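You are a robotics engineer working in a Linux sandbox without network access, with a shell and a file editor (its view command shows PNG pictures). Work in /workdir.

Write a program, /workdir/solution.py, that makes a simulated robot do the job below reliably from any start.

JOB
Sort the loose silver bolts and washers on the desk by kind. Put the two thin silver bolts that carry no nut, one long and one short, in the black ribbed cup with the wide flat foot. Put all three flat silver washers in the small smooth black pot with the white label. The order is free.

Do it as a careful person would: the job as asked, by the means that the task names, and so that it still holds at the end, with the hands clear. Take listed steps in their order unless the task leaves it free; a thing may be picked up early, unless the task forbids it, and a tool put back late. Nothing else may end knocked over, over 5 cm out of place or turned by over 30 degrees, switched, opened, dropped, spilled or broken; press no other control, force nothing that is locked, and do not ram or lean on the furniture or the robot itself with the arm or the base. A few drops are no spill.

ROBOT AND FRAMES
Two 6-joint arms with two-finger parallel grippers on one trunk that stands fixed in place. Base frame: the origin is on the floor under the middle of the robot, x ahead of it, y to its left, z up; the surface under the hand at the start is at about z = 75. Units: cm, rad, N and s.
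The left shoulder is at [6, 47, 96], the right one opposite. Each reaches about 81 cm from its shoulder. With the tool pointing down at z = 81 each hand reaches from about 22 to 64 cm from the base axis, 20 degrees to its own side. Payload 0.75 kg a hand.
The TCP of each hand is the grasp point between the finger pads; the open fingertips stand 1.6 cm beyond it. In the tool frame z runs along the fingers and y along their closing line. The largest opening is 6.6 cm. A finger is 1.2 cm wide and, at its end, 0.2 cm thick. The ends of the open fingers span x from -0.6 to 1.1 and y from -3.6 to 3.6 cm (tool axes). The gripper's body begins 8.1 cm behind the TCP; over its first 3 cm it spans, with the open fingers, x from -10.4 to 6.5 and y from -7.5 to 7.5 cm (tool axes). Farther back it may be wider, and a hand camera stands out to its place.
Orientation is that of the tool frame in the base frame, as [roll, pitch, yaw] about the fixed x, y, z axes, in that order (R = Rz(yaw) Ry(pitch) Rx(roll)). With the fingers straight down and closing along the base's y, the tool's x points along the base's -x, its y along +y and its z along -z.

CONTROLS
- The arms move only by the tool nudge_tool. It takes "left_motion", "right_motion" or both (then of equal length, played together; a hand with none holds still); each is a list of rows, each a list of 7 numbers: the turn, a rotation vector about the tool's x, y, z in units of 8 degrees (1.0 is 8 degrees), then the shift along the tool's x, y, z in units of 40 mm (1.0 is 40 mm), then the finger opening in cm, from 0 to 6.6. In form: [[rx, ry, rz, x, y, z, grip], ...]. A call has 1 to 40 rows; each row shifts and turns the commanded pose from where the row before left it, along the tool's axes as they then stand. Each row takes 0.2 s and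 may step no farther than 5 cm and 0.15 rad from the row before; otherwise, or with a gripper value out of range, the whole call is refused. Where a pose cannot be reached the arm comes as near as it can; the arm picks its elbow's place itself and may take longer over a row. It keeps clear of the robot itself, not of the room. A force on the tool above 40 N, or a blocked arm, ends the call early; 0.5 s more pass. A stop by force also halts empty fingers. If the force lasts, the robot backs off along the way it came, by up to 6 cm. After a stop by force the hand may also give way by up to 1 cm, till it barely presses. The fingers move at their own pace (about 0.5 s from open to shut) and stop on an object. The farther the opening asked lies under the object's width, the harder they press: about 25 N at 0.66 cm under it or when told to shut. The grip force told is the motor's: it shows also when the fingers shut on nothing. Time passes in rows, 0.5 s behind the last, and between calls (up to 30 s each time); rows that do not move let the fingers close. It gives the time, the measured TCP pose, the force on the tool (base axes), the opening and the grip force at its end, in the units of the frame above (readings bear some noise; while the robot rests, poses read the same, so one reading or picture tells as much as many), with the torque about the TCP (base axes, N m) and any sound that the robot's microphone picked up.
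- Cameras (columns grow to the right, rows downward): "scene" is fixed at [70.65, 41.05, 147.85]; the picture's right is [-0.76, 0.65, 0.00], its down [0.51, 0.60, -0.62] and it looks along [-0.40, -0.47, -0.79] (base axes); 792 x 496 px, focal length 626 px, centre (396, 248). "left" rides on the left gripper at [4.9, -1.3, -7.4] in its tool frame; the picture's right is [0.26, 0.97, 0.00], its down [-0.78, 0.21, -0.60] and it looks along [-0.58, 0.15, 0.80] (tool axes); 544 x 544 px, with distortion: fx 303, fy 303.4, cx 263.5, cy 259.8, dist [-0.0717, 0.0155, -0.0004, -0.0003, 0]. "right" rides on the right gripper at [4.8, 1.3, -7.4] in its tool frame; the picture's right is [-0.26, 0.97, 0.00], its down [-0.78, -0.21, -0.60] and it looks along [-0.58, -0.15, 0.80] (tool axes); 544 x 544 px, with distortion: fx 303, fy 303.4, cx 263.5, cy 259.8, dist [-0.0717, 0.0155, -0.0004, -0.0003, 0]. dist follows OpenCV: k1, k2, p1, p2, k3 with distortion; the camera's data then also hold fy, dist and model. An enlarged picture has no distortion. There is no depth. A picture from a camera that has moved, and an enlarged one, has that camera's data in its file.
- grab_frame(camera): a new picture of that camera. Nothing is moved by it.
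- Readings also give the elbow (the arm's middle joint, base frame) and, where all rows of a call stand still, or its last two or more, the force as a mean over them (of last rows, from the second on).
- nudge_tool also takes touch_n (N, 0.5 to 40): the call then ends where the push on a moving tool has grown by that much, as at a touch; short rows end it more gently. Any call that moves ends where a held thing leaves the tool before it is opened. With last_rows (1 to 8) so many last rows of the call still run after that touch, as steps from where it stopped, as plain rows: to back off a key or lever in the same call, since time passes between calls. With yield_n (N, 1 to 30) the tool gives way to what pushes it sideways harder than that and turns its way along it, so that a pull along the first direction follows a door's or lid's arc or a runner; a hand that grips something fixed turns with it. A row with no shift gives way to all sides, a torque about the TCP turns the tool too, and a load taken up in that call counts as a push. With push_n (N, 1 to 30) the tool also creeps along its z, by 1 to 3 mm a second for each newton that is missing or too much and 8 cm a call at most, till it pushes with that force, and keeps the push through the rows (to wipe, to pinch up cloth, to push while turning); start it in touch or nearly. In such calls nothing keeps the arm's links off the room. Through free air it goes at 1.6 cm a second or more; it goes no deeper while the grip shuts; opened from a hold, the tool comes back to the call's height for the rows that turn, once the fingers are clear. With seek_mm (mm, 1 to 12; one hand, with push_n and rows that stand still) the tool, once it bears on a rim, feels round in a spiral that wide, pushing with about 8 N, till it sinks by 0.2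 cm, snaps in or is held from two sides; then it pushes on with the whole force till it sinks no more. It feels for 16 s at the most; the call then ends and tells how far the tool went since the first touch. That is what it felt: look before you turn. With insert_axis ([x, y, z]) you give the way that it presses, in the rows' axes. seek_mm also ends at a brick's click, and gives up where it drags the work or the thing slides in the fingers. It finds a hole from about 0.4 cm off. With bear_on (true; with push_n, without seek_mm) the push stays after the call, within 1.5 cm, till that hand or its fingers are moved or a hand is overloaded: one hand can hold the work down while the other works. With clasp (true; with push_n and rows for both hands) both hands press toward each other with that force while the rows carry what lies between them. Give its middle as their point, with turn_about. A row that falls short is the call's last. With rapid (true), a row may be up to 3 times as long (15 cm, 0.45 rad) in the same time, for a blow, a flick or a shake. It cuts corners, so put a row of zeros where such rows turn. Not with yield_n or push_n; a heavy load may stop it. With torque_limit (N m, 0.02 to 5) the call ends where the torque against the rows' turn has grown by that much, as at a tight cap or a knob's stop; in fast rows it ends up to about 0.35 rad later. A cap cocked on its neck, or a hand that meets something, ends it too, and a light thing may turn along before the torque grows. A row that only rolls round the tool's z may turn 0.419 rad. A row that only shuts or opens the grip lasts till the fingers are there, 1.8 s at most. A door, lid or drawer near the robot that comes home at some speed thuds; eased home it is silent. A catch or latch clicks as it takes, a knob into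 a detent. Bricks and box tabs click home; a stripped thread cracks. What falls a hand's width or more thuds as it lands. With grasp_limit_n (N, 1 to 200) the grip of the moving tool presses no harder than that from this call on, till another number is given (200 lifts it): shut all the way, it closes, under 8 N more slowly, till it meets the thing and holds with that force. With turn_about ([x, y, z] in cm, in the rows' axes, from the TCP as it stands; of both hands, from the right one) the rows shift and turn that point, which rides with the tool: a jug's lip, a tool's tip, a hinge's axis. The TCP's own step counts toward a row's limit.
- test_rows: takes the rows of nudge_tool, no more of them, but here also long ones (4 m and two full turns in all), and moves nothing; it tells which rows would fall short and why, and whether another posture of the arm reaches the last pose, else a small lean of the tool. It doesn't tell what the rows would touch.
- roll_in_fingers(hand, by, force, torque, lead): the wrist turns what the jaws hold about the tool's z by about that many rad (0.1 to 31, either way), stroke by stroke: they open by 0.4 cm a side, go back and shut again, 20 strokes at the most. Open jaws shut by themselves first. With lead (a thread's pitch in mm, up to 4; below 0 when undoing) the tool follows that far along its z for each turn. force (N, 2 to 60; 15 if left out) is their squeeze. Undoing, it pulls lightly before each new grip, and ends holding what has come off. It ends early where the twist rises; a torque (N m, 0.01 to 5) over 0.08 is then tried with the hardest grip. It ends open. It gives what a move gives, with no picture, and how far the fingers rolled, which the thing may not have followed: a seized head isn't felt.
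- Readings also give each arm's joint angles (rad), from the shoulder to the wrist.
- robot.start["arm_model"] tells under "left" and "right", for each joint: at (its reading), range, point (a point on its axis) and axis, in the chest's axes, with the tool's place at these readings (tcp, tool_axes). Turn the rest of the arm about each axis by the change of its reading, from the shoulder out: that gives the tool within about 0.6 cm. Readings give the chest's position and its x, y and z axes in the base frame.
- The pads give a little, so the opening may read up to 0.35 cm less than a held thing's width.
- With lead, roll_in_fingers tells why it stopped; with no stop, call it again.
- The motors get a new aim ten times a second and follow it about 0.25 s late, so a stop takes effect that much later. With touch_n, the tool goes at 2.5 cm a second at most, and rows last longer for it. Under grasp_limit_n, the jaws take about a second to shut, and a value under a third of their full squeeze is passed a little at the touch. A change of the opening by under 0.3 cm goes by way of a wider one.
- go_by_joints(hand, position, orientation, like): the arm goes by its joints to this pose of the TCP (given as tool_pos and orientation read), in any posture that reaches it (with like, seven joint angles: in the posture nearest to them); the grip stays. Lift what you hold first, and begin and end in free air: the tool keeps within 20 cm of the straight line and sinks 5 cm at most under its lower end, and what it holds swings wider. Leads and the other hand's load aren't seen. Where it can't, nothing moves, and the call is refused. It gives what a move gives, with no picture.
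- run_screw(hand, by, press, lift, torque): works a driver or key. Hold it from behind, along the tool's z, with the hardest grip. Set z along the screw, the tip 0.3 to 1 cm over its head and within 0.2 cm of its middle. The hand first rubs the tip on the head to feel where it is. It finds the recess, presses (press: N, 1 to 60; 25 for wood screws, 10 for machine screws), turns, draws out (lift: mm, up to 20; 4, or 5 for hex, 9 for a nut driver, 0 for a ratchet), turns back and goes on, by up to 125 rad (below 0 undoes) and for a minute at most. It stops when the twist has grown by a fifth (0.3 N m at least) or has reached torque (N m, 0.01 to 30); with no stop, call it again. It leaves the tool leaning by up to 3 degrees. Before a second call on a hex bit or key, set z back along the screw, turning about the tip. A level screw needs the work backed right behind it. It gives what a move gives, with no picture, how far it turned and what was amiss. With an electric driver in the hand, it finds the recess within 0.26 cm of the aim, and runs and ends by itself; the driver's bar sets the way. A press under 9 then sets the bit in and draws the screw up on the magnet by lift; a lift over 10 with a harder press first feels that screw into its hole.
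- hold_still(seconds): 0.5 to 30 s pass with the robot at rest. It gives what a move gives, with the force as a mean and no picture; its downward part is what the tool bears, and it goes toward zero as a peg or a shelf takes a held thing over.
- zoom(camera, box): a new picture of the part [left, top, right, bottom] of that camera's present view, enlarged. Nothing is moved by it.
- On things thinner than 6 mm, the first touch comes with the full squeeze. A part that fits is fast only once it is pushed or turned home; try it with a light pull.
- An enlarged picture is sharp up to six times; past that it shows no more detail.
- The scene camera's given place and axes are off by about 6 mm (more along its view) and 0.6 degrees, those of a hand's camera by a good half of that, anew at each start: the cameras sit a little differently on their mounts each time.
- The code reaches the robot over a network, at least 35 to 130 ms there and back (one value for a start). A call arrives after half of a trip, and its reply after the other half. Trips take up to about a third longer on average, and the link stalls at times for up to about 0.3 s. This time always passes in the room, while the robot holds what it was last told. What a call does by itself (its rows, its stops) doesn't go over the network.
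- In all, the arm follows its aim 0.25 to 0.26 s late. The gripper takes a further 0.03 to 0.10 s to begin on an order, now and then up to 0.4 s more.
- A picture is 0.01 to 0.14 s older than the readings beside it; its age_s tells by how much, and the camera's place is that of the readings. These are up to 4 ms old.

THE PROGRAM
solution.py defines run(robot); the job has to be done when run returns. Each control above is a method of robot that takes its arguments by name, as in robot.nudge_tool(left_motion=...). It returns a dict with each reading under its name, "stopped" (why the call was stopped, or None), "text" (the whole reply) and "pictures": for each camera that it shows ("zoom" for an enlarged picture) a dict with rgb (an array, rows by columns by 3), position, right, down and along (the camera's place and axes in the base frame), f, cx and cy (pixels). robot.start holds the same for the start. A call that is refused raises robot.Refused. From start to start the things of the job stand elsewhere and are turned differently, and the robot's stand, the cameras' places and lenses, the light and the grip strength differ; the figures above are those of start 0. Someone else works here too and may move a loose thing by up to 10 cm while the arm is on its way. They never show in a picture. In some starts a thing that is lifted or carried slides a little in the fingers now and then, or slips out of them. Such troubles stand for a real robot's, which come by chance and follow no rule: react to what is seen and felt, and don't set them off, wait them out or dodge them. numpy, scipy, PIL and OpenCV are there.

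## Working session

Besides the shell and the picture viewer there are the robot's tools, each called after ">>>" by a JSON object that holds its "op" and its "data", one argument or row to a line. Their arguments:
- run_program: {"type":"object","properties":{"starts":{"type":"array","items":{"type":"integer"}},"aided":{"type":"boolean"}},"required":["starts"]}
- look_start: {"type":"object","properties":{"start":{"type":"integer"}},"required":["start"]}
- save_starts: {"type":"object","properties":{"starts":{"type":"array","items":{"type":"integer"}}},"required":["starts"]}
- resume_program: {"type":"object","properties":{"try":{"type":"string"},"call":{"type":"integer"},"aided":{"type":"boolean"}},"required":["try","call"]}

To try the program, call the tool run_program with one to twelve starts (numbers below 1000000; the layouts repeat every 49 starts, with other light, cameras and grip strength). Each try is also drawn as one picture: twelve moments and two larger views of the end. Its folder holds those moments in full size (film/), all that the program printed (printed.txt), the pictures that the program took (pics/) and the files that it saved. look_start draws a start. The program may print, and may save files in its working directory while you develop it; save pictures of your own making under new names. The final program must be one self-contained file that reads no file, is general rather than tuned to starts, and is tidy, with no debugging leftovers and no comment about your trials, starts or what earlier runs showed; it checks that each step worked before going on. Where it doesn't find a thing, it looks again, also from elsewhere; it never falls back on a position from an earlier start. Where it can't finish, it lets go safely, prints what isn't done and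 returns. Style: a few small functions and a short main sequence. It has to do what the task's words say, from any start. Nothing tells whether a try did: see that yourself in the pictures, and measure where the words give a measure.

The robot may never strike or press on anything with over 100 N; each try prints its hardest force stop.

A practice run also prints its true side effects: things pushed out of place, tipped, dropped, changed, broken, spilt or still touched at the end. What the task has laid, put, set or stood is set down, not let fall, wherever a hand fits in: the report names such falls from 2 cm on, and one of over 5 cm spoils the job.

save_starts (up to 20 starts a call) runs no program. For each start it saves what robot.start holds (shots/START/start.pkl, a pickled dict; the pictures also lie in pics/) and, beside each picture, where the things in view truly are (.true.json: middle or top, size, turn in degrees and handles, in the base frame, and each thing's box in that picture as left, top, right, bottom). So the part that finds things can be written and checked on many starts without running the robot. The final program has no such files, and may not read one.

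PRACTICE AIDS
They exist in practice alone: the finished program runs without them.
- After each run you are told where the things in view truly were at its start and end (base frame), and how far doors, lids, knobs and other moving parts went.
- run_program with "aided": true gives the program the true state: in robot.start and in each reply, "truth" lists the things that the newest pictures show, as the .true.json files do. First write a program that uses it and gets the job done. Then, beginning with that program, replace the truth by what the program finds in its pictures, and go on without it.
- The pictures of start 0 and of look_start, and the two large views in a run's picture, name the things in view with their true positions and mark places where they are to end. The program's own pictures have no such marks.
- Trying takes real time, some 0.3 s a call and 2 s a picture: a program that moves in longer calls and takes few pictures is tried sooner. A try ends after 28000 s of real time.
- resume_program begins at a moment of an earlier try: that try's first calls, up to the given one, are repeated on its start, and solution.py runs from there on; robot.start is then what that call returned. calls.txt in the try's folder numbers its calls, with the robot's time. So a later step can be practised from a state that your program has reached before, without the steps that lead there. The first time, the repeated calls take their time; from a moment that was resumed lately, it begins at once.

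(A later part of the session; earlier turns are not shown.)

View /workdir/dev/m0.png

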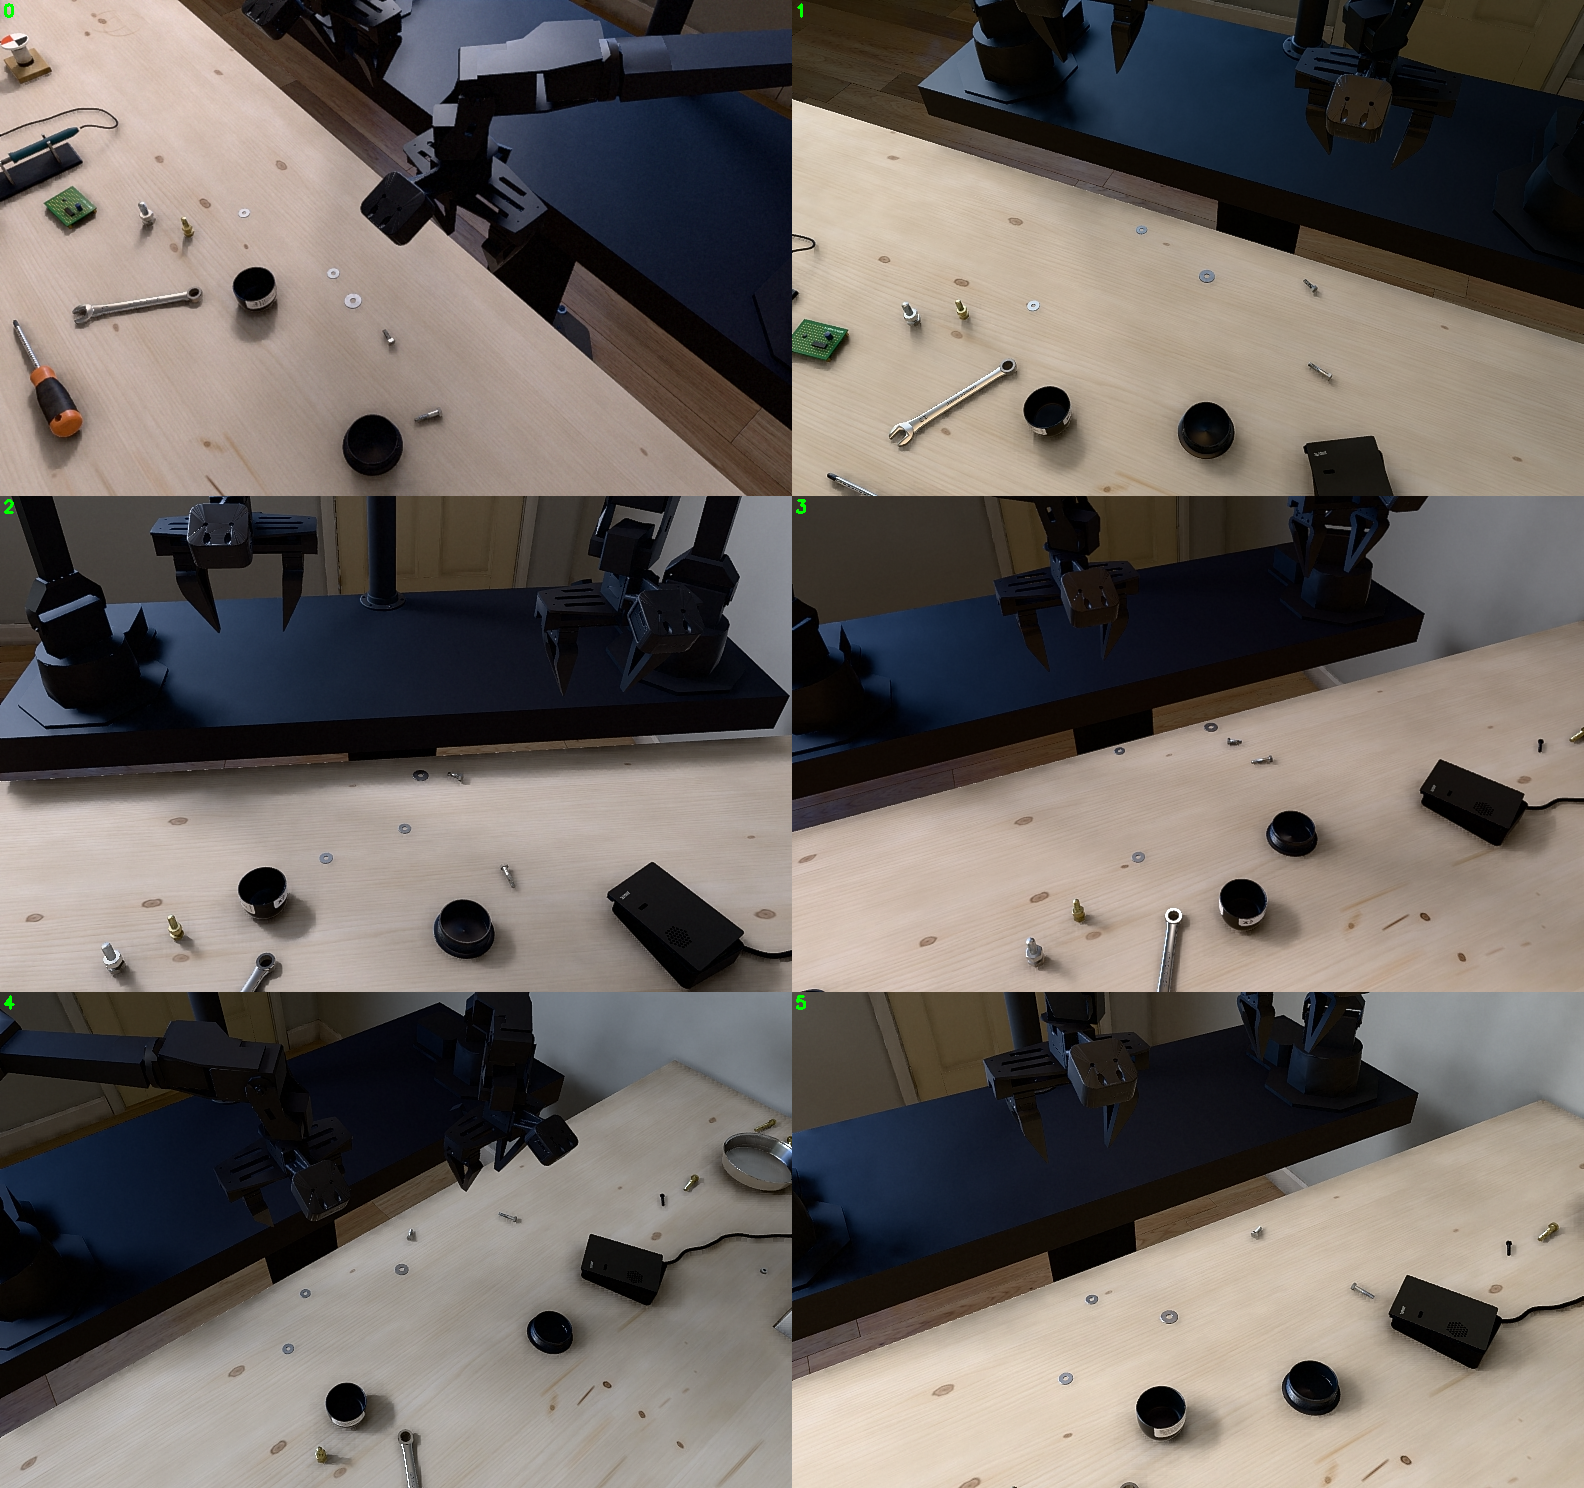

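View /workdir/dev/m6.png

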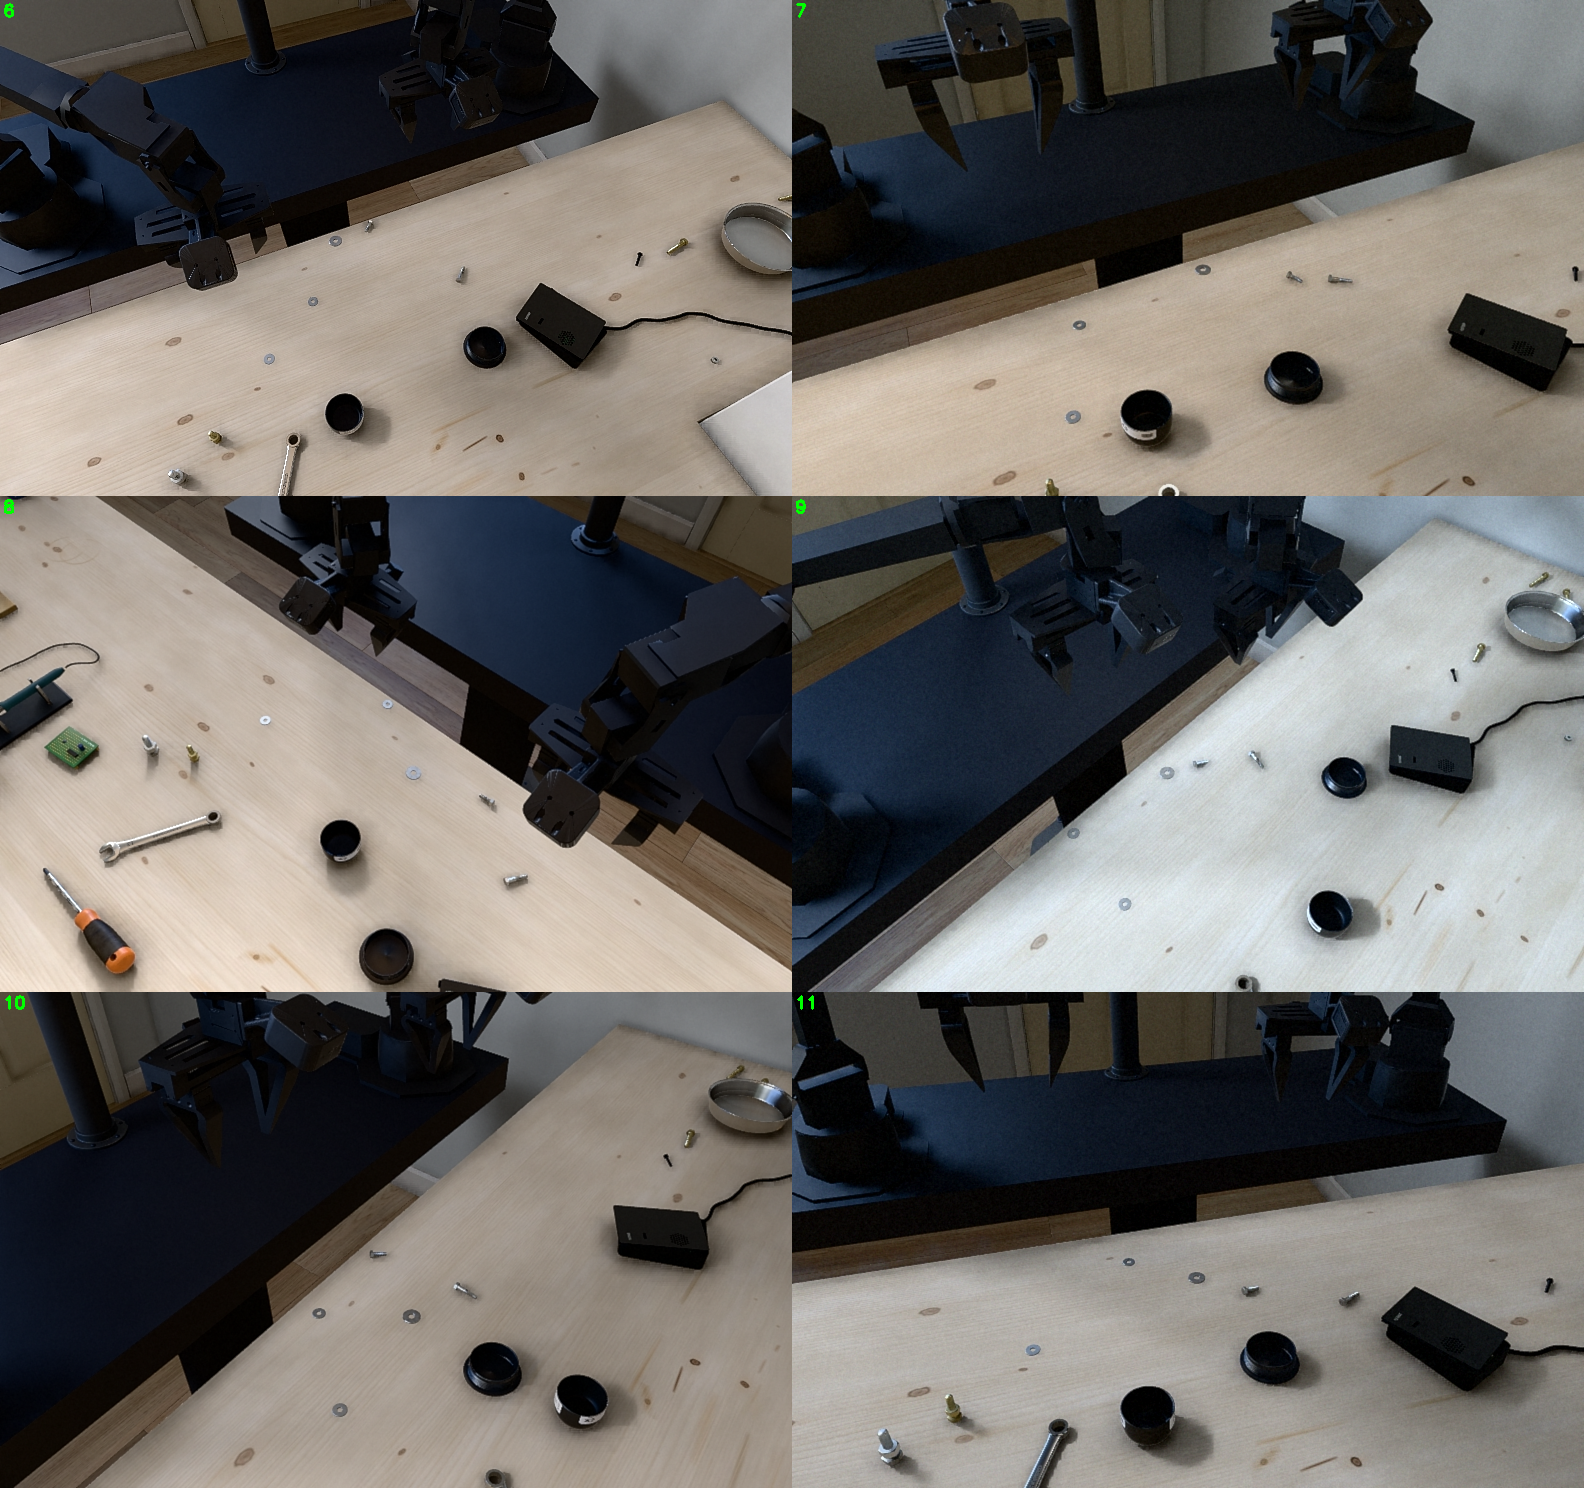

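View /workdir/dev/m12.png

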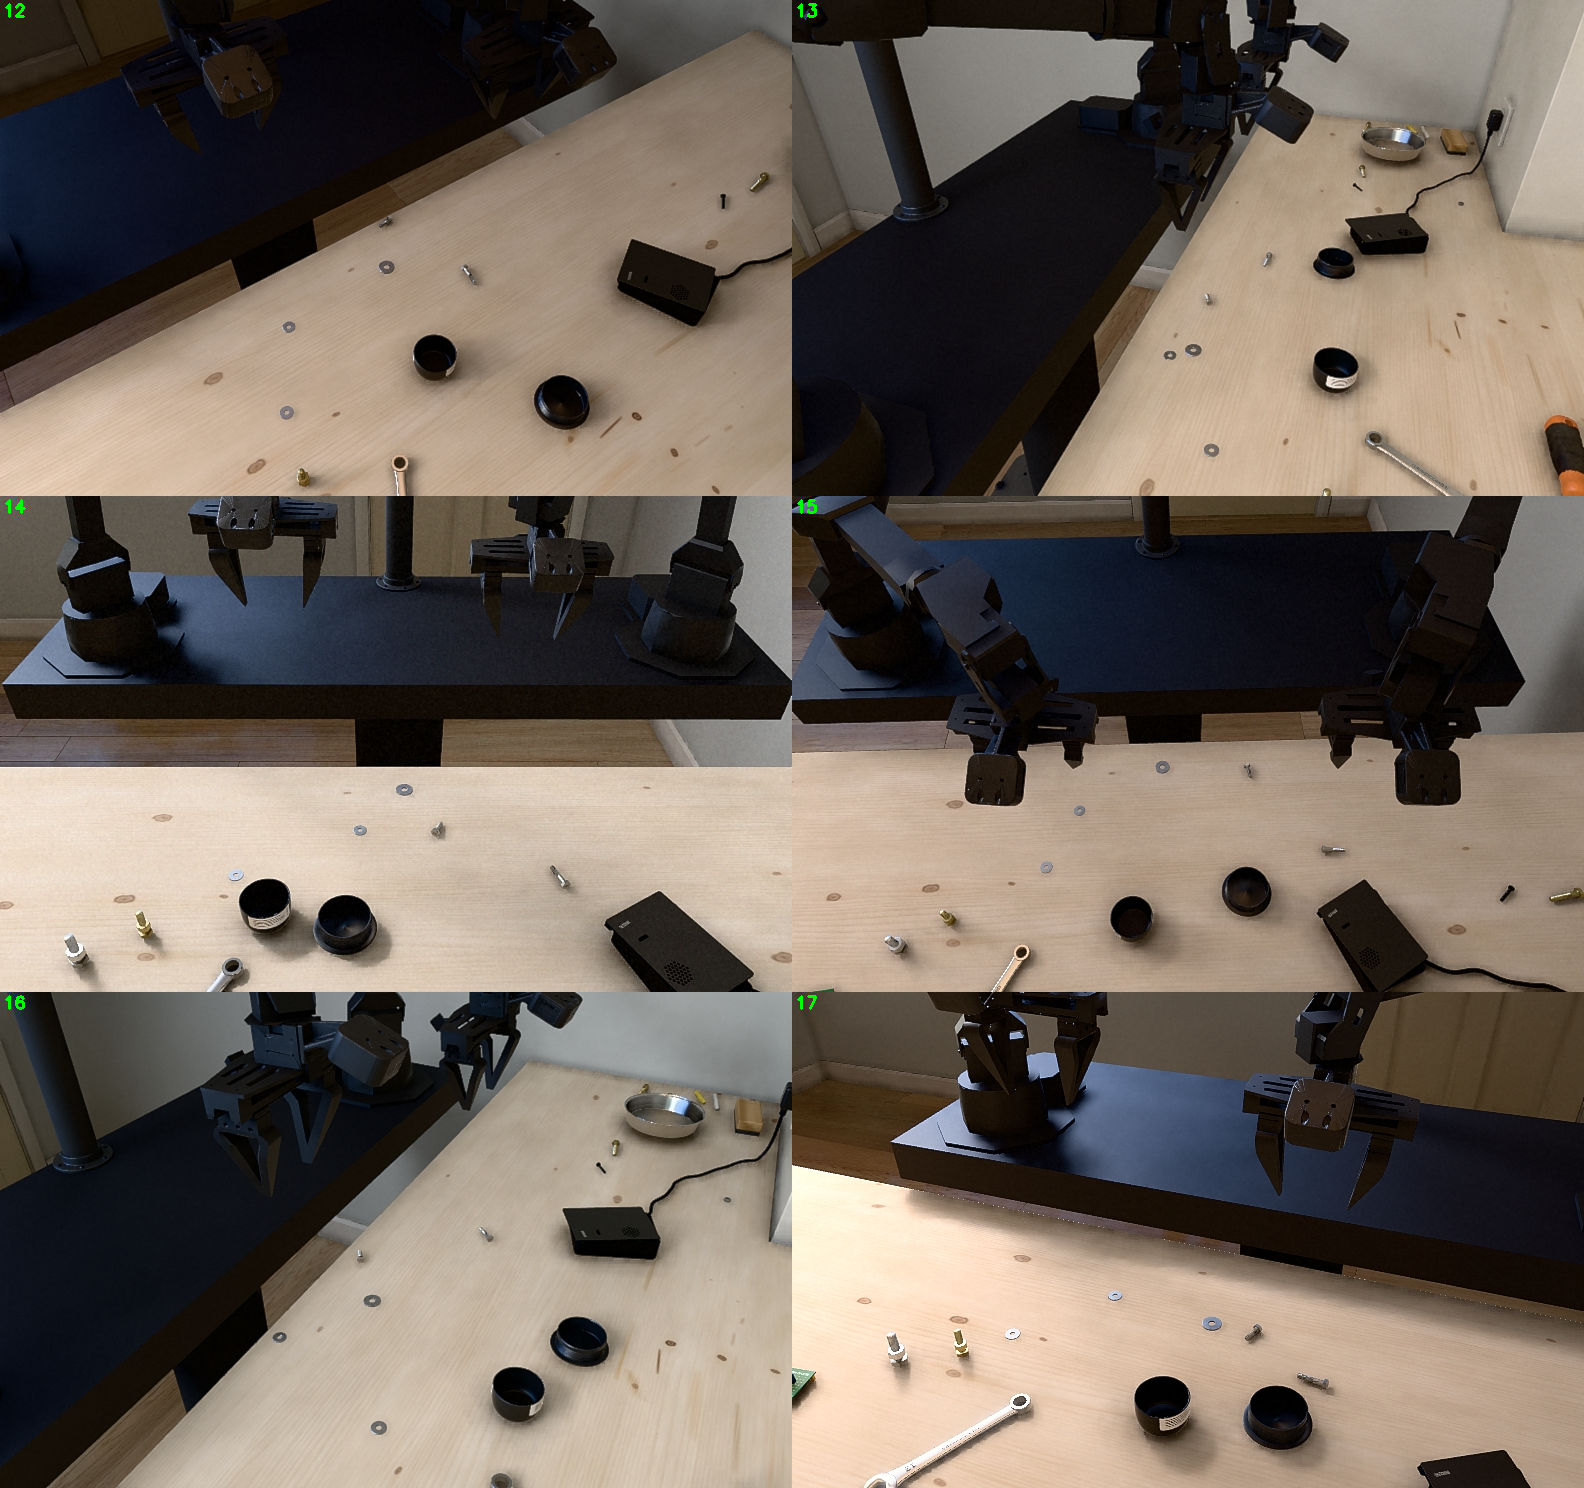

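```bash
cd /workdir; python3 -c "
import json,pickle
for k in range(20):
    d=pickle.load(open(f'shots/{k}/start.pkl','rb'))
    s=d['pictures']['scene']
    print('==',k,d['left_tool_pos'],d['right_tool_pos'],d['chest position'],s['position'],s['along'],s['f'],s['rgb'].shape, d['pictures']['left']['f'],d['pictures']['left']['rgb'].shape,d['arm_model']['left']['point'][1])
    for t in json.load(open(f'shots/{k}/pics/000_scene.true.json'))['things']:
        print('   ',t['name'][:22].ljust(22),t['centre'],t['size'],t['yaw'],t['tilt'],t['foot_top_z'],'' if 'box' in t else 'NOTSEEN') if k<8 else None
"
```

```text
== 0 [39.05, 14.85, 97.03] [33.99, -9.83, 101.86] [-0.01, 0.01, 95.99] [ 70.65  41.05 147.85] [-0.4006 -0.4689 -0.7872] 626.0 (496, 792, 3) 303.0 (544, 544, 3) [6.0, 47.0, 0.0]
    long six-millimetre bo [48.3, 20.4, 75.4] [3.4, 1.2, 1.0] -21.0 4 [74.8, 76.0] 
    ribbed end cap         [55.7, 18.9, 76.2] [7.1, 7.1, 2.4] 1.0 0 [75.0, 77.4] 
    short six-millimetre b [45.1, 8.9, 75.4] [2.4, 1.2, 1.0] -104.0 6 [74.8, 76.0] 
    eight-millimetre washe [45.1, 1.3, 75.1] [2.4, 2.4, 0.2] 113.0 0 [75.0, 75.2] 
    small black pot        [54.8, -7.6, 76.7] [5.7, 5.5, 3.5] -94.0 0 [75.0, 78.5] 
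    six-millimetre washer  [44.4, -4.2, 75.1] [1.8, 1.8, 0.2] 124.0 0 [75.0, 75.2] 
    six-millimetre washer  [48.1, -22.2, 75.1] [1.8, 1.8, 0.2] 108.0 0 [75.0, 75.2] 
    vented controller lid  [60.9, 32.8, 78.4] [8.4, 12.2, 0.4] -61.0 0 [78.2, 78.6] NOTSEEN
    black controller box   [61.6, 33.1, 76.6] [8.0, 11.8, 3.2] -69.0 0 [75.0, 78.2] NOTSEEN
    yellow bolt            [56.5, -24.0, 76.8] [1.5, 1.3, 3.5] -78.0 0 [75.0, 78.5] 
    yellow nut             [56.5, -24.0, 76.4] [1.5, 1.3, 0.6] -78.0 0 [76.0, 76.7] 
    big silver bolt        [60.0, -30.0, 77.1] [2.0, 1.7, 4.1] -78.0 0 [75.0, 79.1] 
    big silver nut         [60.0, -30.0, 76.5] [2.0, 1.7, 0.8] -78.0 0 [76.1, 76.9] 
    medium spanner         [68.0, -17.0, 75.4] [17.4, 3.0, 0.9] -28.0 1 [74.8, 75.9] 
== 1 [31.34, 16.63, 105.94] [31.48, -16.18, 109.15] [0.01, 0.01, 96.01] [ 86.38  20.37 150.76] [-0.6007 -0.2482 -0.76  ] 630.1 (496, 792, 3) 303.0 (544, 544, 3) [6.0, 47.0, 0.0]
    long six-millimetre bo [40.7, 20.2, 75.4] [3.4, 1.2, 1.0] -109.0 4 [74.8, 76.0] 
    ribbed end cap         [54.4, 9.3, 76.2] [7.1, 7.1, 2.4] -42.0 0 [75.0, 77.4] 
    short six-millimetre b [27.2, 15.2, 75.4] [2.4, 1.2, 1.0] -123.0 6 [74.8, 76.0] 
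    eight-millimetre washe [31.4, 0.4, 75.1] [2.4, 2.4, 0.2] -93.0 0 [75.0, 75.2] 
    small black pot        [60.4, -9.5, 76.7] [5.7, 5.5, 3.5] 152.0 0 [75.0, 78.5] 
    six-millimetre washer  [26.7, -12.7, 75.1] [1.8, 1.8, 0.2] 55.0 0 [75.0, 75.2] 
    six-millimetre washer  [46.2, -20.8, 75.1] [1.8, 1.8, 0.2] -59.0 0 [75.0, 75.2] 
    vented controller lid  [55.9, 27.8, 78.4] [8.4, 12.2, 0.4] -61.0 0 [78.2, 78.6] 
    black controller box   [56.6, 28.1, 76.6] [8.0, 11.8, 3.2] -69.0 0 [75.0, 78.2] 
    yellow bolt            [51.5, -29.0, 76.8] [1.5, 1.3, 3.5] -78.0 0 [75.0, 78.5] 
    yellow nut             [51.5, -29.0, 76.4] [1.5, 1.3, 0.6] -78.0 0 [76.0, 76.7] 
    big silver bolt        [55.0, -35.0, 77.1] [2.0, 1.7, 4.1] -78.0 0 [75.0, 79.1] 
    big silver nut         [55.0, -35.0, 76.5] [2.0, 1.7, 0.8] -78.0 0 [76.1, 76.9] 
== 2 [37.31, 18.86, 101.26] [30.74, -17.59, 107.27] [-0.01, -0.0, 96.0] [ 89.65  -7.16 136.08] [-0.7702  0.0747 -0.6334] 606.2 (496, 792, 3) 303.0 (544, 544, 3) [6.0, 47.0, 0.0]
    long six-millimetre bo [41.8, 11.2, 75.4] [3.4, 1.2, 1.0] 10.0 4 [74.8, 76.0] 
    ribbed end cap         [49.1, 4.2, 76.2] [7.1, 7.1, 2.4] 176.0 0 [75.0, 77.4] 
    short six-millimetre b [22.5, 7.6, 75.4] [2.4, 1.2, 1.0] -128.0 6 [74.8, 76.0] 
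    eight-millimetre washe [21.6, 2.5, 75.1] [2.4, 2.4, 0.2] -142.0 0 [75.0, 75.2] 
    small black pot        [42.9, -19.1, 76.7] [5.7, 5.5, 3.5] 109.0 0 [75.0, 78.5] 
    six-millimetre washer  [32.2, -1.0, 75.1] [1.8, 1.8, 0.2] -102.0 0 [75.0, 75.2] 
    six-millimetre washer  [36.5, -11.8, 75.1] [1.8, 1.8, 0.2] -96.0 0 [75.0, 75.2] 
    vented controller lid  [50.9, 27.8, 78.4] [8.4, 12.2, 0.4] -61.0 0 [78.2, 78.6] 
    black controller box   [51.6, 28.1, 76.6] [8.0, 11.8, 3.2] -69.0 0 [75.0, 78.2] 
    yellow bolt            [46.5, -29.0, 76.8] [1.5, 1.3, 3.5] -78.0 0 [75.0, 78.5] 
    yellow nut             [46.5, -29.0, 76.4] [1.5, 1.3, 0.6] -78.0 0 [76.0, 76.7] 
    big silver bolt        [50.0, -35.0, 77.1] [2.0, 1.7, 4.1] -78.0 0 [75.0, 79.1] 
    big silver nut         [50.0, -35.0, 76.5] [2.0, 1.7, 0.8] -78.0 0 [76.1, 76.9] 
    short five-millimetre  [45.2, 49.2, 75.3] [2.8, 0.9, 0.8] -50.0 3 [74.8, 75.8] NOTSEEN
    medium spanner         [58.0, -22.0, 75.4] [17.4, 3.0, 0.9] -28.0 1 [74.8, 75.9] 
== 3 [33.69, 24.86, 105.64] [33.71, -10.85, 101.0] [-0.01, -0.01, 96.01] [ 93.   -21.66 137.62] [-0.7031  0.2932 -0.6478] 568.3 (496, 792, 3) 303.0 (544, 544, 3) [6.0, 47.0, 0.0]
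    long six-millimetre bo [35.3, 15.2, 75.4] [3.4, 1.2, 1.0] -102.0 4 [74.8, 76.0] 
    ribbed end cap         [50.7, 11.6, 76.2] [7.1, 7.1, 2.4] 138.0 0 [75.0, 77.4] 
    short six-millimetre b [29.4, 13.3, 75.4] [2.4, 1.2, 1.0] 67.0 6 [74.8, 76.0] 
    eight-millimetre washe [24.1, 11.4, 75.1] [2.4, 2.4, 0.2] -64.0 0 [75.0, 75.2] 
    small black pot        [58.9, -0.4, 76.7] [5.7, 5.5, 3.5] 41.0 0 [75.0, 78.5] 
    six-millimetre washer  [23.8, -5.0, 75.1] [1.8, 1.8, 0.2] -71.0 0 [75.0, 75.2] 
    six-millimetre washer  [45.6, -9.3, 75.1] [1.8, 1.8, 0.2] 39.0 0 [75.0, 75.2] 
    yellow bolt            [51.5, -19.0, 76.8] [1.5, 1.3, 3.5] -78.0 0 [75.0, 78.5] 
    yellow nut             [51.5, -19.0, 76.4] [1.5, 1.3, 0.6] -78.0 0 [76.0, 76.7] 
    big silver bolt        [55.0, -25.0, 77.1] [2.0, 1.7, 4.1] -78.0 0 [75.0, 79.1] 
    big silver nut         [55.0, -25.0, 76.5] [2.0, 1.7, 0.8] -78.0 0 [76.1, 76.9] 
    vented controller lid  [55.9, 37.8, 78.4] [8.4, 12.2, 0.4] -61.0 0 [78.2, 78.6] 
    medium spanner         [63.0, -12.0, 75.4] [17.4, 3.0, 0.9] -28.0 1 [74.8, 75.9] 
    black controller box   [56.6, 38.1, 76.6] [8.0, 11.8, 3.2] -69.0 0 [75.0, 78.2] 
    green circuit board    [63.0, -35.0, 76.0] [7.0, 5.0, 2.1] -82.0 0 [75.0, 77.1] NOTSEEN
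== 4 [39.44, 13.94, 96.95] [33.14, -12.55, 101.19] [0.01, 0.01, 96.0] [ 77.32 -31.61 150.83] [-0.5128  0.3923 -0.7636] 542.3 (496, 792, 3) 303.0 (544, 544, 3) [6.0, 47.0, 0.0]
    long six-millimetre bo [35.2, 27.3, 75.4] [3.4, 1.2, 1.0] -157.0 4 [74.8, 76.0] 
    ribbed end cap         [57.1, 14.8, 76.2] [7.1, 7.1, 2.4] -20.0 0 [75.0, 77.4] 
    short six-millimetre b [27.6, 10.1, 75.4] [2.4, 1.2, 1.0] 133.0 6 [74.8, 76.0] 
    eight-millimetre washe [32.8, 4.1, 75.1] [2.4, 2.4, 0.2] 57.0 0 [75.0, 75.2] 
    small black pot        [48.2, -17.6, 76.7] [5.7, 5.5, 3.5] 153.0 0 [75.0, 78.5] 
    six-millimetre washer  [27.0, -11.8, 75.1] [1.8, 1.8, 0.2] -15.0 0 [75.0, 75.2] 
    six-millimetre washer  [34.3, -19.3, 75.1] [1.8, 1.8, 0.2] -154.0 0 [75.0, 75.2] 
    vented controller lid  [55.9, 32.8, 78.4] [8.4, 12.2, 0.4] -61.0 0 [78.2, 78.6] 
    black controller box   [56.6, 33.1, 76.6] [8.0, 11.8, 3.2] -69.0 0 [75.0, 78.2] 
    yellow bolt            [51.5, -24.0, 76.8] [1.5, 1.3, 3.5] -78.0 0 [75.0, 78.5] 
    yellow nut             [51.5, -24.0, 76.4] [1.5, 1.3, 0.6] -78.0 0 [76.0, 76.7] 
    big silver bolt        [55.0, -30.0, 77.1] [2.0, 1.7, 4.1] -78.0 0 [75.0, 79.1] NOTSEEN
    big silver nut         [55.0, -30.0, 76.5] [2.0, 1.7, 0.8] -78.0 0 [76.1, 76.9] NOTSEEN
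    medium spanner         [63.0, -17.0, 75.4] [17.4, 3.0, 0.9] -28.0 1 [74.8, 75.9] 
== 5 [30.86, 17.47, 107.43] [33.54, -11.36, 104.65] [-0.0, -0.01, 96.0] [ 87.14 -28.86 139.6 ] [-0.6499  0.3704 -0.6636] 629.8 (496, 792, 3) 303.0 (544, 544, 3) [6.0, 47.0, 0.0]
    long six-millimetre bo [46.0, 23.5, 75.4] [3.4, 1.2, 1.0] 21.0 4 [74.8, 76.0] 
    ribbed end cap         [55.5, 6.7, 76.2] [7.1, 7.1, 2.4] 26.0 0 [75.0, 77.4] 
    short six-millimetre b [27.8, 17.8, 75.4] [2.4, 1.2, 1.0] 118.0 6 [74.8, 76.0] 
    eight-millimetre washe [36.3, -2.6, 75.1] [2.4, 2.4, 0.2] 126.0 0 [75.0, 75.2] 
    small black pot        [50.3, -11.3, 76.7] [5.7, 5.5, 3.5] -173.0 0 [75.0, 78.5] 
    six-millimetre washer  [28.0, -10.5, 75.1] [1.8, 1.8, 0.2] -62.0 0 [75.0, 75.2] 
    six-millimetre washer  [38.8, -18.7, 75.1] [1.8, 1.8, 0.2] 55.0 0 [75.0, 75.2] 
    yellow bolt            [51.5, -29.0, 76.8] [1.5, 1.3, 3.5] -78.0 0 [75.0, 78.5] NOTSEEN
    yellow nut             [51.5, -29.0, 76.4] [1.5, 1.3, 0.6] -78.0 0 [76.0, 76.7] NOTSEEN
    vented controller lid  [55.9, 27.8, 78.4] [8.4, 12.2, 0.4] -61.0 0 [78.2, 78.6] 
    black controller box   [56.6, 28.1, 76.6] [8.0, 11.8, 3.2] -69.0 0 [75.0, 78.2] 
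    big silver bolt        [55.0, -35.0, 77.1] [2.0, 1.7, 4.1] -78.0 0 [75.0, 79.1] NOTSEEN
    big silver nut         [55.0, -35.0, 76.5] [2.0, 1.7, 0.8] -78.0 0 [76.1, 76.9] NOTSEEN
    medium spanner         [63.0, -22.0, 75.4] [17.4, 3.0, 0.9] -28.0 1 [74.8, 75.9] 
== 6 [32.39, 14.33, 105.2] [37.78, -17.93, 99.6] [0.0, -0.01, 96.0] [ 79.4  -11.72 154.82] [-0.5139  0.2171 -0.8299] 523.5 (496, 792, 3) 303.0 (544, 544, 3) [6.0, 47.0, 0.0]
    long six-millimetre bo [40.2, 17.8, 75.4] [3.4, 1.2, 1.0] 136.0 4 [74.8, 76.0] 
    ribbed end cap         [54.4, 15.0, 76.2] [7.1, 7.1, 2.4] -85.0 0 [75.0, 77.4] 
    short six-millimetre b [23.9, 6.3, 75.4] [2.4, 1.2, 1.0] -48.0 6 [74.8, 76.0] 
    eight-millimetre washe [24.3, -0.6, 75.1] [2.4, 2.4, 0.2] -25.0 0 [75.0, 75.2] 
    small black pot        [56.2, -10.1, 76.7] [5.7, 5.5, 3.5] -164.0 0 [75.0, 78.5] 
    six-millimetre washer  [34.9, -8.5, 75.1] [1.8, 1.8, 0.2] 102.0 0 [75.0, 75.2] 
    six-millimetre washer  [42.2, -18.4, 75.1] [1.8, 1.8, 0.2] -122.0 0 [75.0, 75.2] 
    yellow bolt            [51.5, -29.0, 76.8] [1.5, 1.3, 3.5] -78.0 0 [75.0, 78.5] 
    yellow nut             [51.5, -29.0, 76.4] [1.5, 1.3, 0.6] -78.0 0 [76.0, 76.7] 
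    big silver bolt        [55.0, -35.0, 77.1] [2.0, 1.7, 4.1] -78.0 0 [75.0, 79.1] 
    big silver nut         [55.0, -35.0, 76.5] [2.0, 1.7, 0.8] -78.0 0 [76.1, 76.9] 
    medium spanner         [63.0, -22.0, 75.4] [17.4, 3.0, 0.9] -28.0 1 [74.8, 75.9] 
    vented controller lid  [55.9, 27.8, 78.4] [8.4, 12.2, 0.4] -61.0 0 [78.2, 78.6] 
    black controller box   [56.6, 28.1, 76.6] [8.0, 11.8, 3.2] -69.0 0 [75.0, 78.2] 
    green circuit board    [63.0, -45.0, 76.0] [7.0, 5.0, 2.1] -82.0 0 [75.0, 77.1] NOTSEEN
== 7 [33.28, 12.22, 103.52] [36.86, -25.62, 107.14] [-0.0, 0.01, 96.0] [ 88.24 -31.41 132.56] [-0.7202  0.3459 -0.6014] 614.1 (496, 792, 3) 303.0 (544, 544, 3) [6.0, 47.0, 0.0]
    long six-millimetre bo [36.2, 17.8, 75.4] [3.4, 1.2, 1.0] 55.0 4 [74.8, 76.0] 
    ribbed end cap         [49.0, 1.3, 76.2] [7.1, 7.1, 2.4] 48.0 0 [75.0, 77.4] 
    short six-millimetre b [32.9, 12.2, 75.4] [2.4, 1.2, 1.0] 26.0 6 [74.8, 76.0] 
    eight-millimetre washe [24.9, 1.2, 75.1] [2.4, 2.4, 0.2] 160.0 0 [75.0, 75.2] 
    small black pot        [47.6, -17.1, 76.7] [5.7, 5.5, 3.5] -25.0 0 [75.0, 78.5] 
    six-millimetre washer  [28.1, -19.0, 75.1] [1.8, 1.8, 0.2] -113.0 0 [75.0, 75.2] 
    six-millimetre washer  [42.3, -24.2, 75.1] [1.8, 1.8, 0.2] 128.0 0 [75.0, 75.2] 
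    yellow bolt            [51.5, -29.0, 76.8] [1.5, 1.3, 3.5] -78.0 0 [75.0, 78.5] 
    yellow nut             [51.5, -29.0, 76.4] [1.5, 1.3, 0.6] -78.0 0 [76.0, 76.7] 
    big silver bolt        [55.0, -35.0, 77.1] [2.0, 1.7, 4.1] -78.0 0 [75.0, 79.1] NOTSEEN
    big silver nut         [55.0, -35.0, 76.5] [2.0, 1.7, 0.8] -78.0 0 [76.1, 76.9] NOTSEEN
    vented controller lid  [55.9, 27.8, 78.4] [8.4, 12.2, 0.4] -61.0 0 [78.2, 78.6] 
    black controller box   [56.6, 28.1, 76.6] [8.0, 11.8, 3.2] -69.0 0 [75.0, 78.2] 
    medium spanner         [63.0, -22.0, 75.4] [17.4, 3.0, 0.9] -28.0 1 [74.8, 75.9] 
== 8 [40.48, 29.66, 100.69] [34.56, -7.35, 96.94] [0.0, 0.02, 96.01] [ 74.71  32.9  154.36] [-0.4165 -0.3577 -0.8358] 594.5 (496, 792, 3) 303.0 (544, 544, 3) [6.0, 47.0, 0.0]
== 9 [34.25, 8.95, 100.63] [26.65, -11.27, 107.09] [-0.01, -0.0, 96.0] [ 67.09 -38.91 152.97] [-0.4193  0.4467 -0.7903] 591.3 (496, 792, 3) 303.0 (544, 544, 3) [6.0, 47.0, 0.0]
== 10 [31.03, 16.99, 106.71] [26.94, -10.71, 108.34] [-0.01, -0.0, 96.01] [ 69.11 -43.16 142.76] [-0.4407  0.5898 -0.6767] 681.4 (496, 792, 3) 303.0 (544, 544, 3) [6.0, 47.0, 0.0]
== 11 [32.87, 13.21, 99.79] [35.38, -22.3, 106.26] [0.01, -0.0, 96.0] [100.18 -22.23 130.53] [-0.7794  0.2302 -0.5827] 632.7 (496, 792, 3) 303.0 (544, 544, 3) [6.0, 47.0, 0.0]
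== 12 [35.08, 22.78, 102.79] [26.91, -10.86, 108.07] [0.02, 0.01, 96.0] [ 79.39 -24.69 153.82] [-0.5132  0.3421 -0.7872] 654.1 (496, 792, 3) 303.0 (544, 544, 3) [6.0, 47.0, 0.0]
== 13 [33.32, 11.96, 101.75] [32.52, -13.93, 100.27] [0.01, 0.01, 95.99] [ 48.78 -66.84 129.84] [-0.252   0.7979 -0.5475] 561.1 (496, 792, 3) 303.0 (544, 544, 3) [6.0, 47.0, 0.0]
== 14 [32.42, 14.25, 100.51] [32.14, -14.78, 104.54] [-0.01, -0.01, 96.0] [100.85  -2.04 133.79] [-0.7982  0.0179 -0.6022] 647.7 (496, 792, 3) 303.0 (544, 544, 3) [6.0, 47.0, 0.0]
== 15 [43.33, 24.74, 99.93] [39.91, -12.35, 96.99] [-0.0, -0.01, 96.01] [ 78.05   3.84 154.05] [-0.5739  0.0167 -0.8187] 564.0 (496, 792, 3) 303.0 (544, 544, 3) [6.0, 47.0, 0.0]
== 16 [37.85, 17.84, 100.11] [31.89, -15.45, 103.95] [0.01, 0.0, 96.02] [ 64.49 -56.3  133.1 ] [-0.3705  0.7171 -0.5903] 645.7 (496, 792, 3) 303.0 (544, 544, 3) [6.0, 47.0, 0.0]
== 17 [34.51, 7.91, 96.93] [36.06, -21.15, 104.8] [0.01, -0.01, 96.01] [ 91.19  14.63 129.07] [-0.7798 -0.2844 -0.5578] 681.4 (496, 792, 3) 303.0 (544, 544, 3) [6.0, 47.0, 0.0]
== 18 [27.91, 8.07, 106.37] [37.35, -24.08, 102.78] [-0.02, -0.0, 96.0] [ 70.24 -54.92 135.06] [-0.4869  0.6132 -0.6221] 628.6 (496, 792, 3) 303.0 (544, 544, 3) [6.0, 47.0, 0.0]
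== 19 [39.25, 14.44, 96.97] [32.61, -13.9, 106.07] [-0.0, 0.0, 96.03] [ 59.62 -62.6  132.21] [-0.3872  0.7142 -0.5831] 559.4 (496, 792, 3) 303.0 (544, 544, 3) [6.0, 47.0, 0.0]
```

```bash
cd /workdir; cat > solution.py <<'E'
import numpy as np, pickle, time
from scipy.spatial.transform import Rotation as Rot
def show(tag,r):
    print('---',tag); print(r['text']); print('pics',list(r.get('pictures',{}).keys()), 'keys',[k for k in r.keys()])
def run(robot):
    print([a for a in dir(robot) if not a.startswith('_')])
    log=[]
    def rec(tag,r):
        log.append((tag,r)); return r
    r=rec('z',robot.nudge_tool(left_motion=[[0,0,0,0,0,0,6.6]]*2)); show('zero',r)
    r=rec('z',robot.nudge_tool(left_motion=[[0,0,0,0,0,0,6.6]]*2)); print(r['left_tool_pos'],r['left_orientation'],r['time_s'])
    for g in (4,2.4,1.0,0):
        r=rec('g%g'%g,robot.nudge_tool(left_motion=[[0,0,0,0,0,0,g]]*2,right_motion=[[0,0,0,0,0,0,g]]*2)); print(g,r['left_tool_pos'],r['left_grip_width'],r['left_grip_force'],r['right_grip_width'],r['time_s'])
        r=rec('gl%g'%g,robot.grab_frame(camera='left'))
        if g==0: show('grab',r)
    r=rec('zl',robot.zoom(camera='left',box=[200,130,336,266])); show('zoom',r)
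    print({k:(v if k!='rgb' else v.shape) for k,v in r['pictures']['zoom'].items()})
    r=rec('zs',robot.zoom(camera='scene',box=[220,250,418,374])); show('zoom',r)
    print({k:(v if k!='rgb' else v.shape) for k,v in r['pictures']['zoom'].items()})
    r=rec('zs',robot.zoom(camera='scene',box=[330,395,462,478]))
    r=rec('zs',robot.zoom(camera='scene',box=[130,180,526,428]))
    r=robot.test_rows(left_motion=[[0,0,0,-1,0,0,0]]*10); show('test',r)
    r=rec('m',robot.nudge_tool(left_motion=[[0,0,0,0,0,0.5,3.0]]*5)); show('down',r)
    r=rec('m',robot.hold_still(seconds=1)); show('hold',r)
    r=rec('gl',robot.grab_frame(camera='left'))
    r=rec('gl',robot.zoom(camera='left',box=[0,0,544,544]))
    print({k:(v if k!='rgb' else v.shape) for k,v in r['pictures']['zoom'].items()})
    r=rec('m',robot.nudge_tool(left_motion=[[0,0,0,0,0,0.5,3.0]]*4))
    print(r['left_tool_pos'],r['left_orientation'],r['left_wrist_force'])
    r=rec('gl',robot.grab_frame(camera='left'))
    for i in range(16):
        r=rec('m',robot.nudge_tool(left_motion=[[0,0,0,0,0,0.05,3.0],[0,0,0,0,0,0,3.0],[0,0,0,0,0,0,3.0]]))
        print(i,round(97.03-18-0.2*(i+1),2),r['left_tool_pos'],r['left_orientation'],r['left_wrist_force'],r['left_joint angles'],r['stopped'])
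        if r['stopped'] or r['left_wrist_force'][2]>25: break
    r=rec('gl',robot.grab_frame(camera='left'))
    r=rec('gs',robot.grab_frame(camera='scene'))
    for i in range(10):
        r=rec('m',robot.nudge_tool(left_motion=[[0,0,0,0,0,-0.05,3.0],[0,0,0,0,0,0,3.0],[0,0,0,0,0,0,3.0]]))
        print(i,r['left_tool_pos'],r['left_orientation'],r['left_wrist_force'],r['left_joint angles'],r['stopped'])
    r=rec('m',robot.nudge_tool(left_motion=[[0,0,0,0,0,-0.5,3.0]]*4))
    pickle.dump(log,open('log.pkl','wb'))
E
```

```text
(no output)
```

>>> {"op": "run_program", "data": {
  "starts": [0],
  "aided": true
}}

```text
start 0: the program ran to its end; ended at 45 s after 50 calls; force stops 0; side effects: none; picture: runs/002_start0/film.png
truly, at the start (base frame, cm): long six-millimetre bolt middle [48.3, 20.4, 75.4], turned -21.0 degrees; ribbed end cap middle [55.7, 18.9, 76.2], turned 1.0 degrees; short six-millimetre bolt middle [45.1, 8.9, 75.4], turned -104.0 degrees; eight-millimetre washer middle [45.1, 1.3, 75.1], turned 113.0 degrees; small black pot middle [54.8, -7.6, 76.7], turned -94.0 degrees; six-millimetre washer middle [44.4, -4.2, 75.1], turned 124.0 degrees; six-millimetre washer middle [48.1, -22.2, 75.1], turned 108.0 degrees; vented controller lid middle [60.9, 32.8, 78.4], turned -61.0 degrees; black controller box middle [61.6, 33.1, 76.6], turned -69.0 degrees; yellow bolt middle [56.5, -24.0, 76.8], turned -78.0 degrees; yellow nut middle [56.5, -24.0, 76.4], turned -78.0 degrees; big silver bolt middle [60.0, -30.0, 77.1], turned -78.0 degrees; big silver nut middle [60.0, -30.0, 76.5], turned -78.0 degrees; medium spanner middle [68.0, -17.0, 75.4], turned -28.0 degrees
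truly, at the end (base frame, cm): long six-millimetre bolt middle [48.3, 20.4, 75.4], turned -21.0 degrees; ribbed end cap middle [55.7, 18.9, 76.2], turned 1.0 degrees; short six-millimetre bolt middle [45.1, 8.9, 75.4], turned -104.0 degrees; eight-millimetre washer middle [45.1, 1.3, 75.1], turned 113.0 degrees; small black pot middle [54.8, -7.6, 76.7], turned -94.0 degrees; six-millimetre washer middle [44.4, -4.2, 75.1], turned 124.0 degrees; six-millimetre washer middle [48.1, -22.2, 75.1], turned 108.0 degrees; vented controller lid middle [60.9, 32.8, 78.4], turned -61.0 degrees; black controller box middle [61.6, 33.1, 76.6], turned -69.0 degrees; yellow bolt middle [56.5, -24.0, 76.8], turned -78.0 degrees; yellow nut middle [56.5, -24.0, 76.4], turned -78.0 degrees; big silver bolt middle [60.0, -30.0, 77.1], turned -78.0 degrees; big silver nut middle [60.0, -30.0, 76.5], turned -78.0 degrees; medium spanner middle [68.0, -17.0, 75.4], turned -28.0 degrees
.005, 3.14] [1.7, -1.4, 6.4] [0.773, 0.625, 0.0, 1.602, -0.002, 0.911, 0.771] None
6 77.63 [39.12, 14.77, 78.37] [-3.141, 0.002, 3.14] [-2.0, 1.4, 5.6] [0.771, 0.63, 0.0, 1.602, -0.002, 0.909, 0.771] None
7 77.43 [39.12, 14.77, 78.14] [-3.141, 0.002, 3.14] [-2.6, 2.4, 5.8] [0.771, 0.634, 0.0, 1.602, -0.002, 0.904, 0.771] None
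8 77.23 [39.2, 14.72, 78.1] [-3.138, 0.005, 3.14] [1.5, -1.7, 5.6] [0.771, 0.635, 0.0, 1.602, -0.002, 0.899, 0.771] None
9 77.03 [39.11, 14.81, 77.78] [-3.141, 0.002, 3.14] [-1.9, 2.3, 5.8] [0.771, 0.641, 0.0, 1.604, -0.002, 0.897, 0.771] None
10 76.83 [39.17, 14.74, 77.62] [-3.14, 0.006, 3.14] [0.2, -0.6, 4.7] [0.771, 0.646, 0.0, 1.604, -0.002, 0.888, 0.771] None
11 76.63 [39.14, 14.76, 77.38] [-3.14, 0.004, 3.14] [0.2, -0.4, 5.9] [0.771, 0.649, 0.0, 1.604, -0.002, 0.885, 0.771] None
12 76.43 [39.13, 14.78, 77.19] [-3.14, 0.004, 3.14] [1.0, -0.5, 5.6] [0.771, 0.653, 0.0, 1.604, -0.002, 0.88, 0.771] None
13 76.23 [39.14, 14.79, 76.99] [-3.14, 0.004, 3.14] [-0.9, 0.9, 5.0] [0.771, 0.658, 0.0, 1.606, -0.002, 0.876, 0.771] None
14 76.03 [39.11, 14.76, 76.79] [-3.14, 0.004, -3.141] [-0.8, 1.5, 5.6] [0.771, 0.661, 0.0, 1.606, -0.002, 0.873, 0.773] None
15 75.83 [39.12, 14.78, 76.75] [-3.14, 0.004, -3.141] [-6.4, 5.6, 8.7] [0.773, 0.663, 0.0, 1.606, -0.002, 0.871, 0.773] None
0 [39.12, 14.77, 76.76] [-3.14, 0.004, -3.141] [-4.6, 5.7, 7.0] [0.773, 0.663, 0.0, 1.606, -0.002, 0.871, 0.773] None
1 [39.12, 14.77, 76.76] [3.141, 0.004, -3.141] [1.7, -1.0, 3.9] [0.773, 0.663, 0.0, 1.606, -0.002, 0.871, 0.773] None
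2 [39.12, 14.79, 76.77] [3.141, 0.004, -3.141] [3.1, -1.3, 1.4] [0.773, 0.663, 0.0, 1.606, -0.002, 0.873, 0.773] None
3 [38.99, 14.91, 76.78] [3.136, -0.003, -3.141] [-0.1, 0.0, 0.0] [0.771, 0.663, 0.0, 1.606, -0.002, 0.881, 0.773] None
4 [38.94, 15.01, 76.79] [3.133, -0.007, 3.141] [-2.2, 1.8, -1.1] [0.771, 0.661, 0.0, 1.606, -0.002, 0.887, 0.773] None
5 [38.94, 15.01, 76.79] [3.131, -0.007, 3.141] [4.5, -4.5, -2.8] [0.771, 0.661, 0.0, 1.606, -0.002, 0.887, 0.773] None
6 [38.83, 15.08, 76.79] [3.128, -0.011, 3.141] [4.4, -5.5, -4.7] [0.771, 0.661, 0.0, 1.606, -0.002, 0.892, 0.773] None
7 [38.79, 15.16, 76.8] [3.126, -0.014, -3.141] [0.8, -0.8, -6.0] [0.771, 0.661, 0.0, 1.606, -0.002, 0.897, 0.773] None
8 [38.74, 15.22, 76.84] [3.123, -0.017, -3.142] [3.4, -3.5, -6.3] [0.771, 0.661, 0.0, 1.606, -0.002, 0.902, 0.773] None
9 [38.7, 15.27, 76.87] [3.119, -0.019, -3.142] [6.1, -6.0, -6.7] [0.771, 0.66, 0.0, 1.606, -0.002, 0.906, 0.773] None
```

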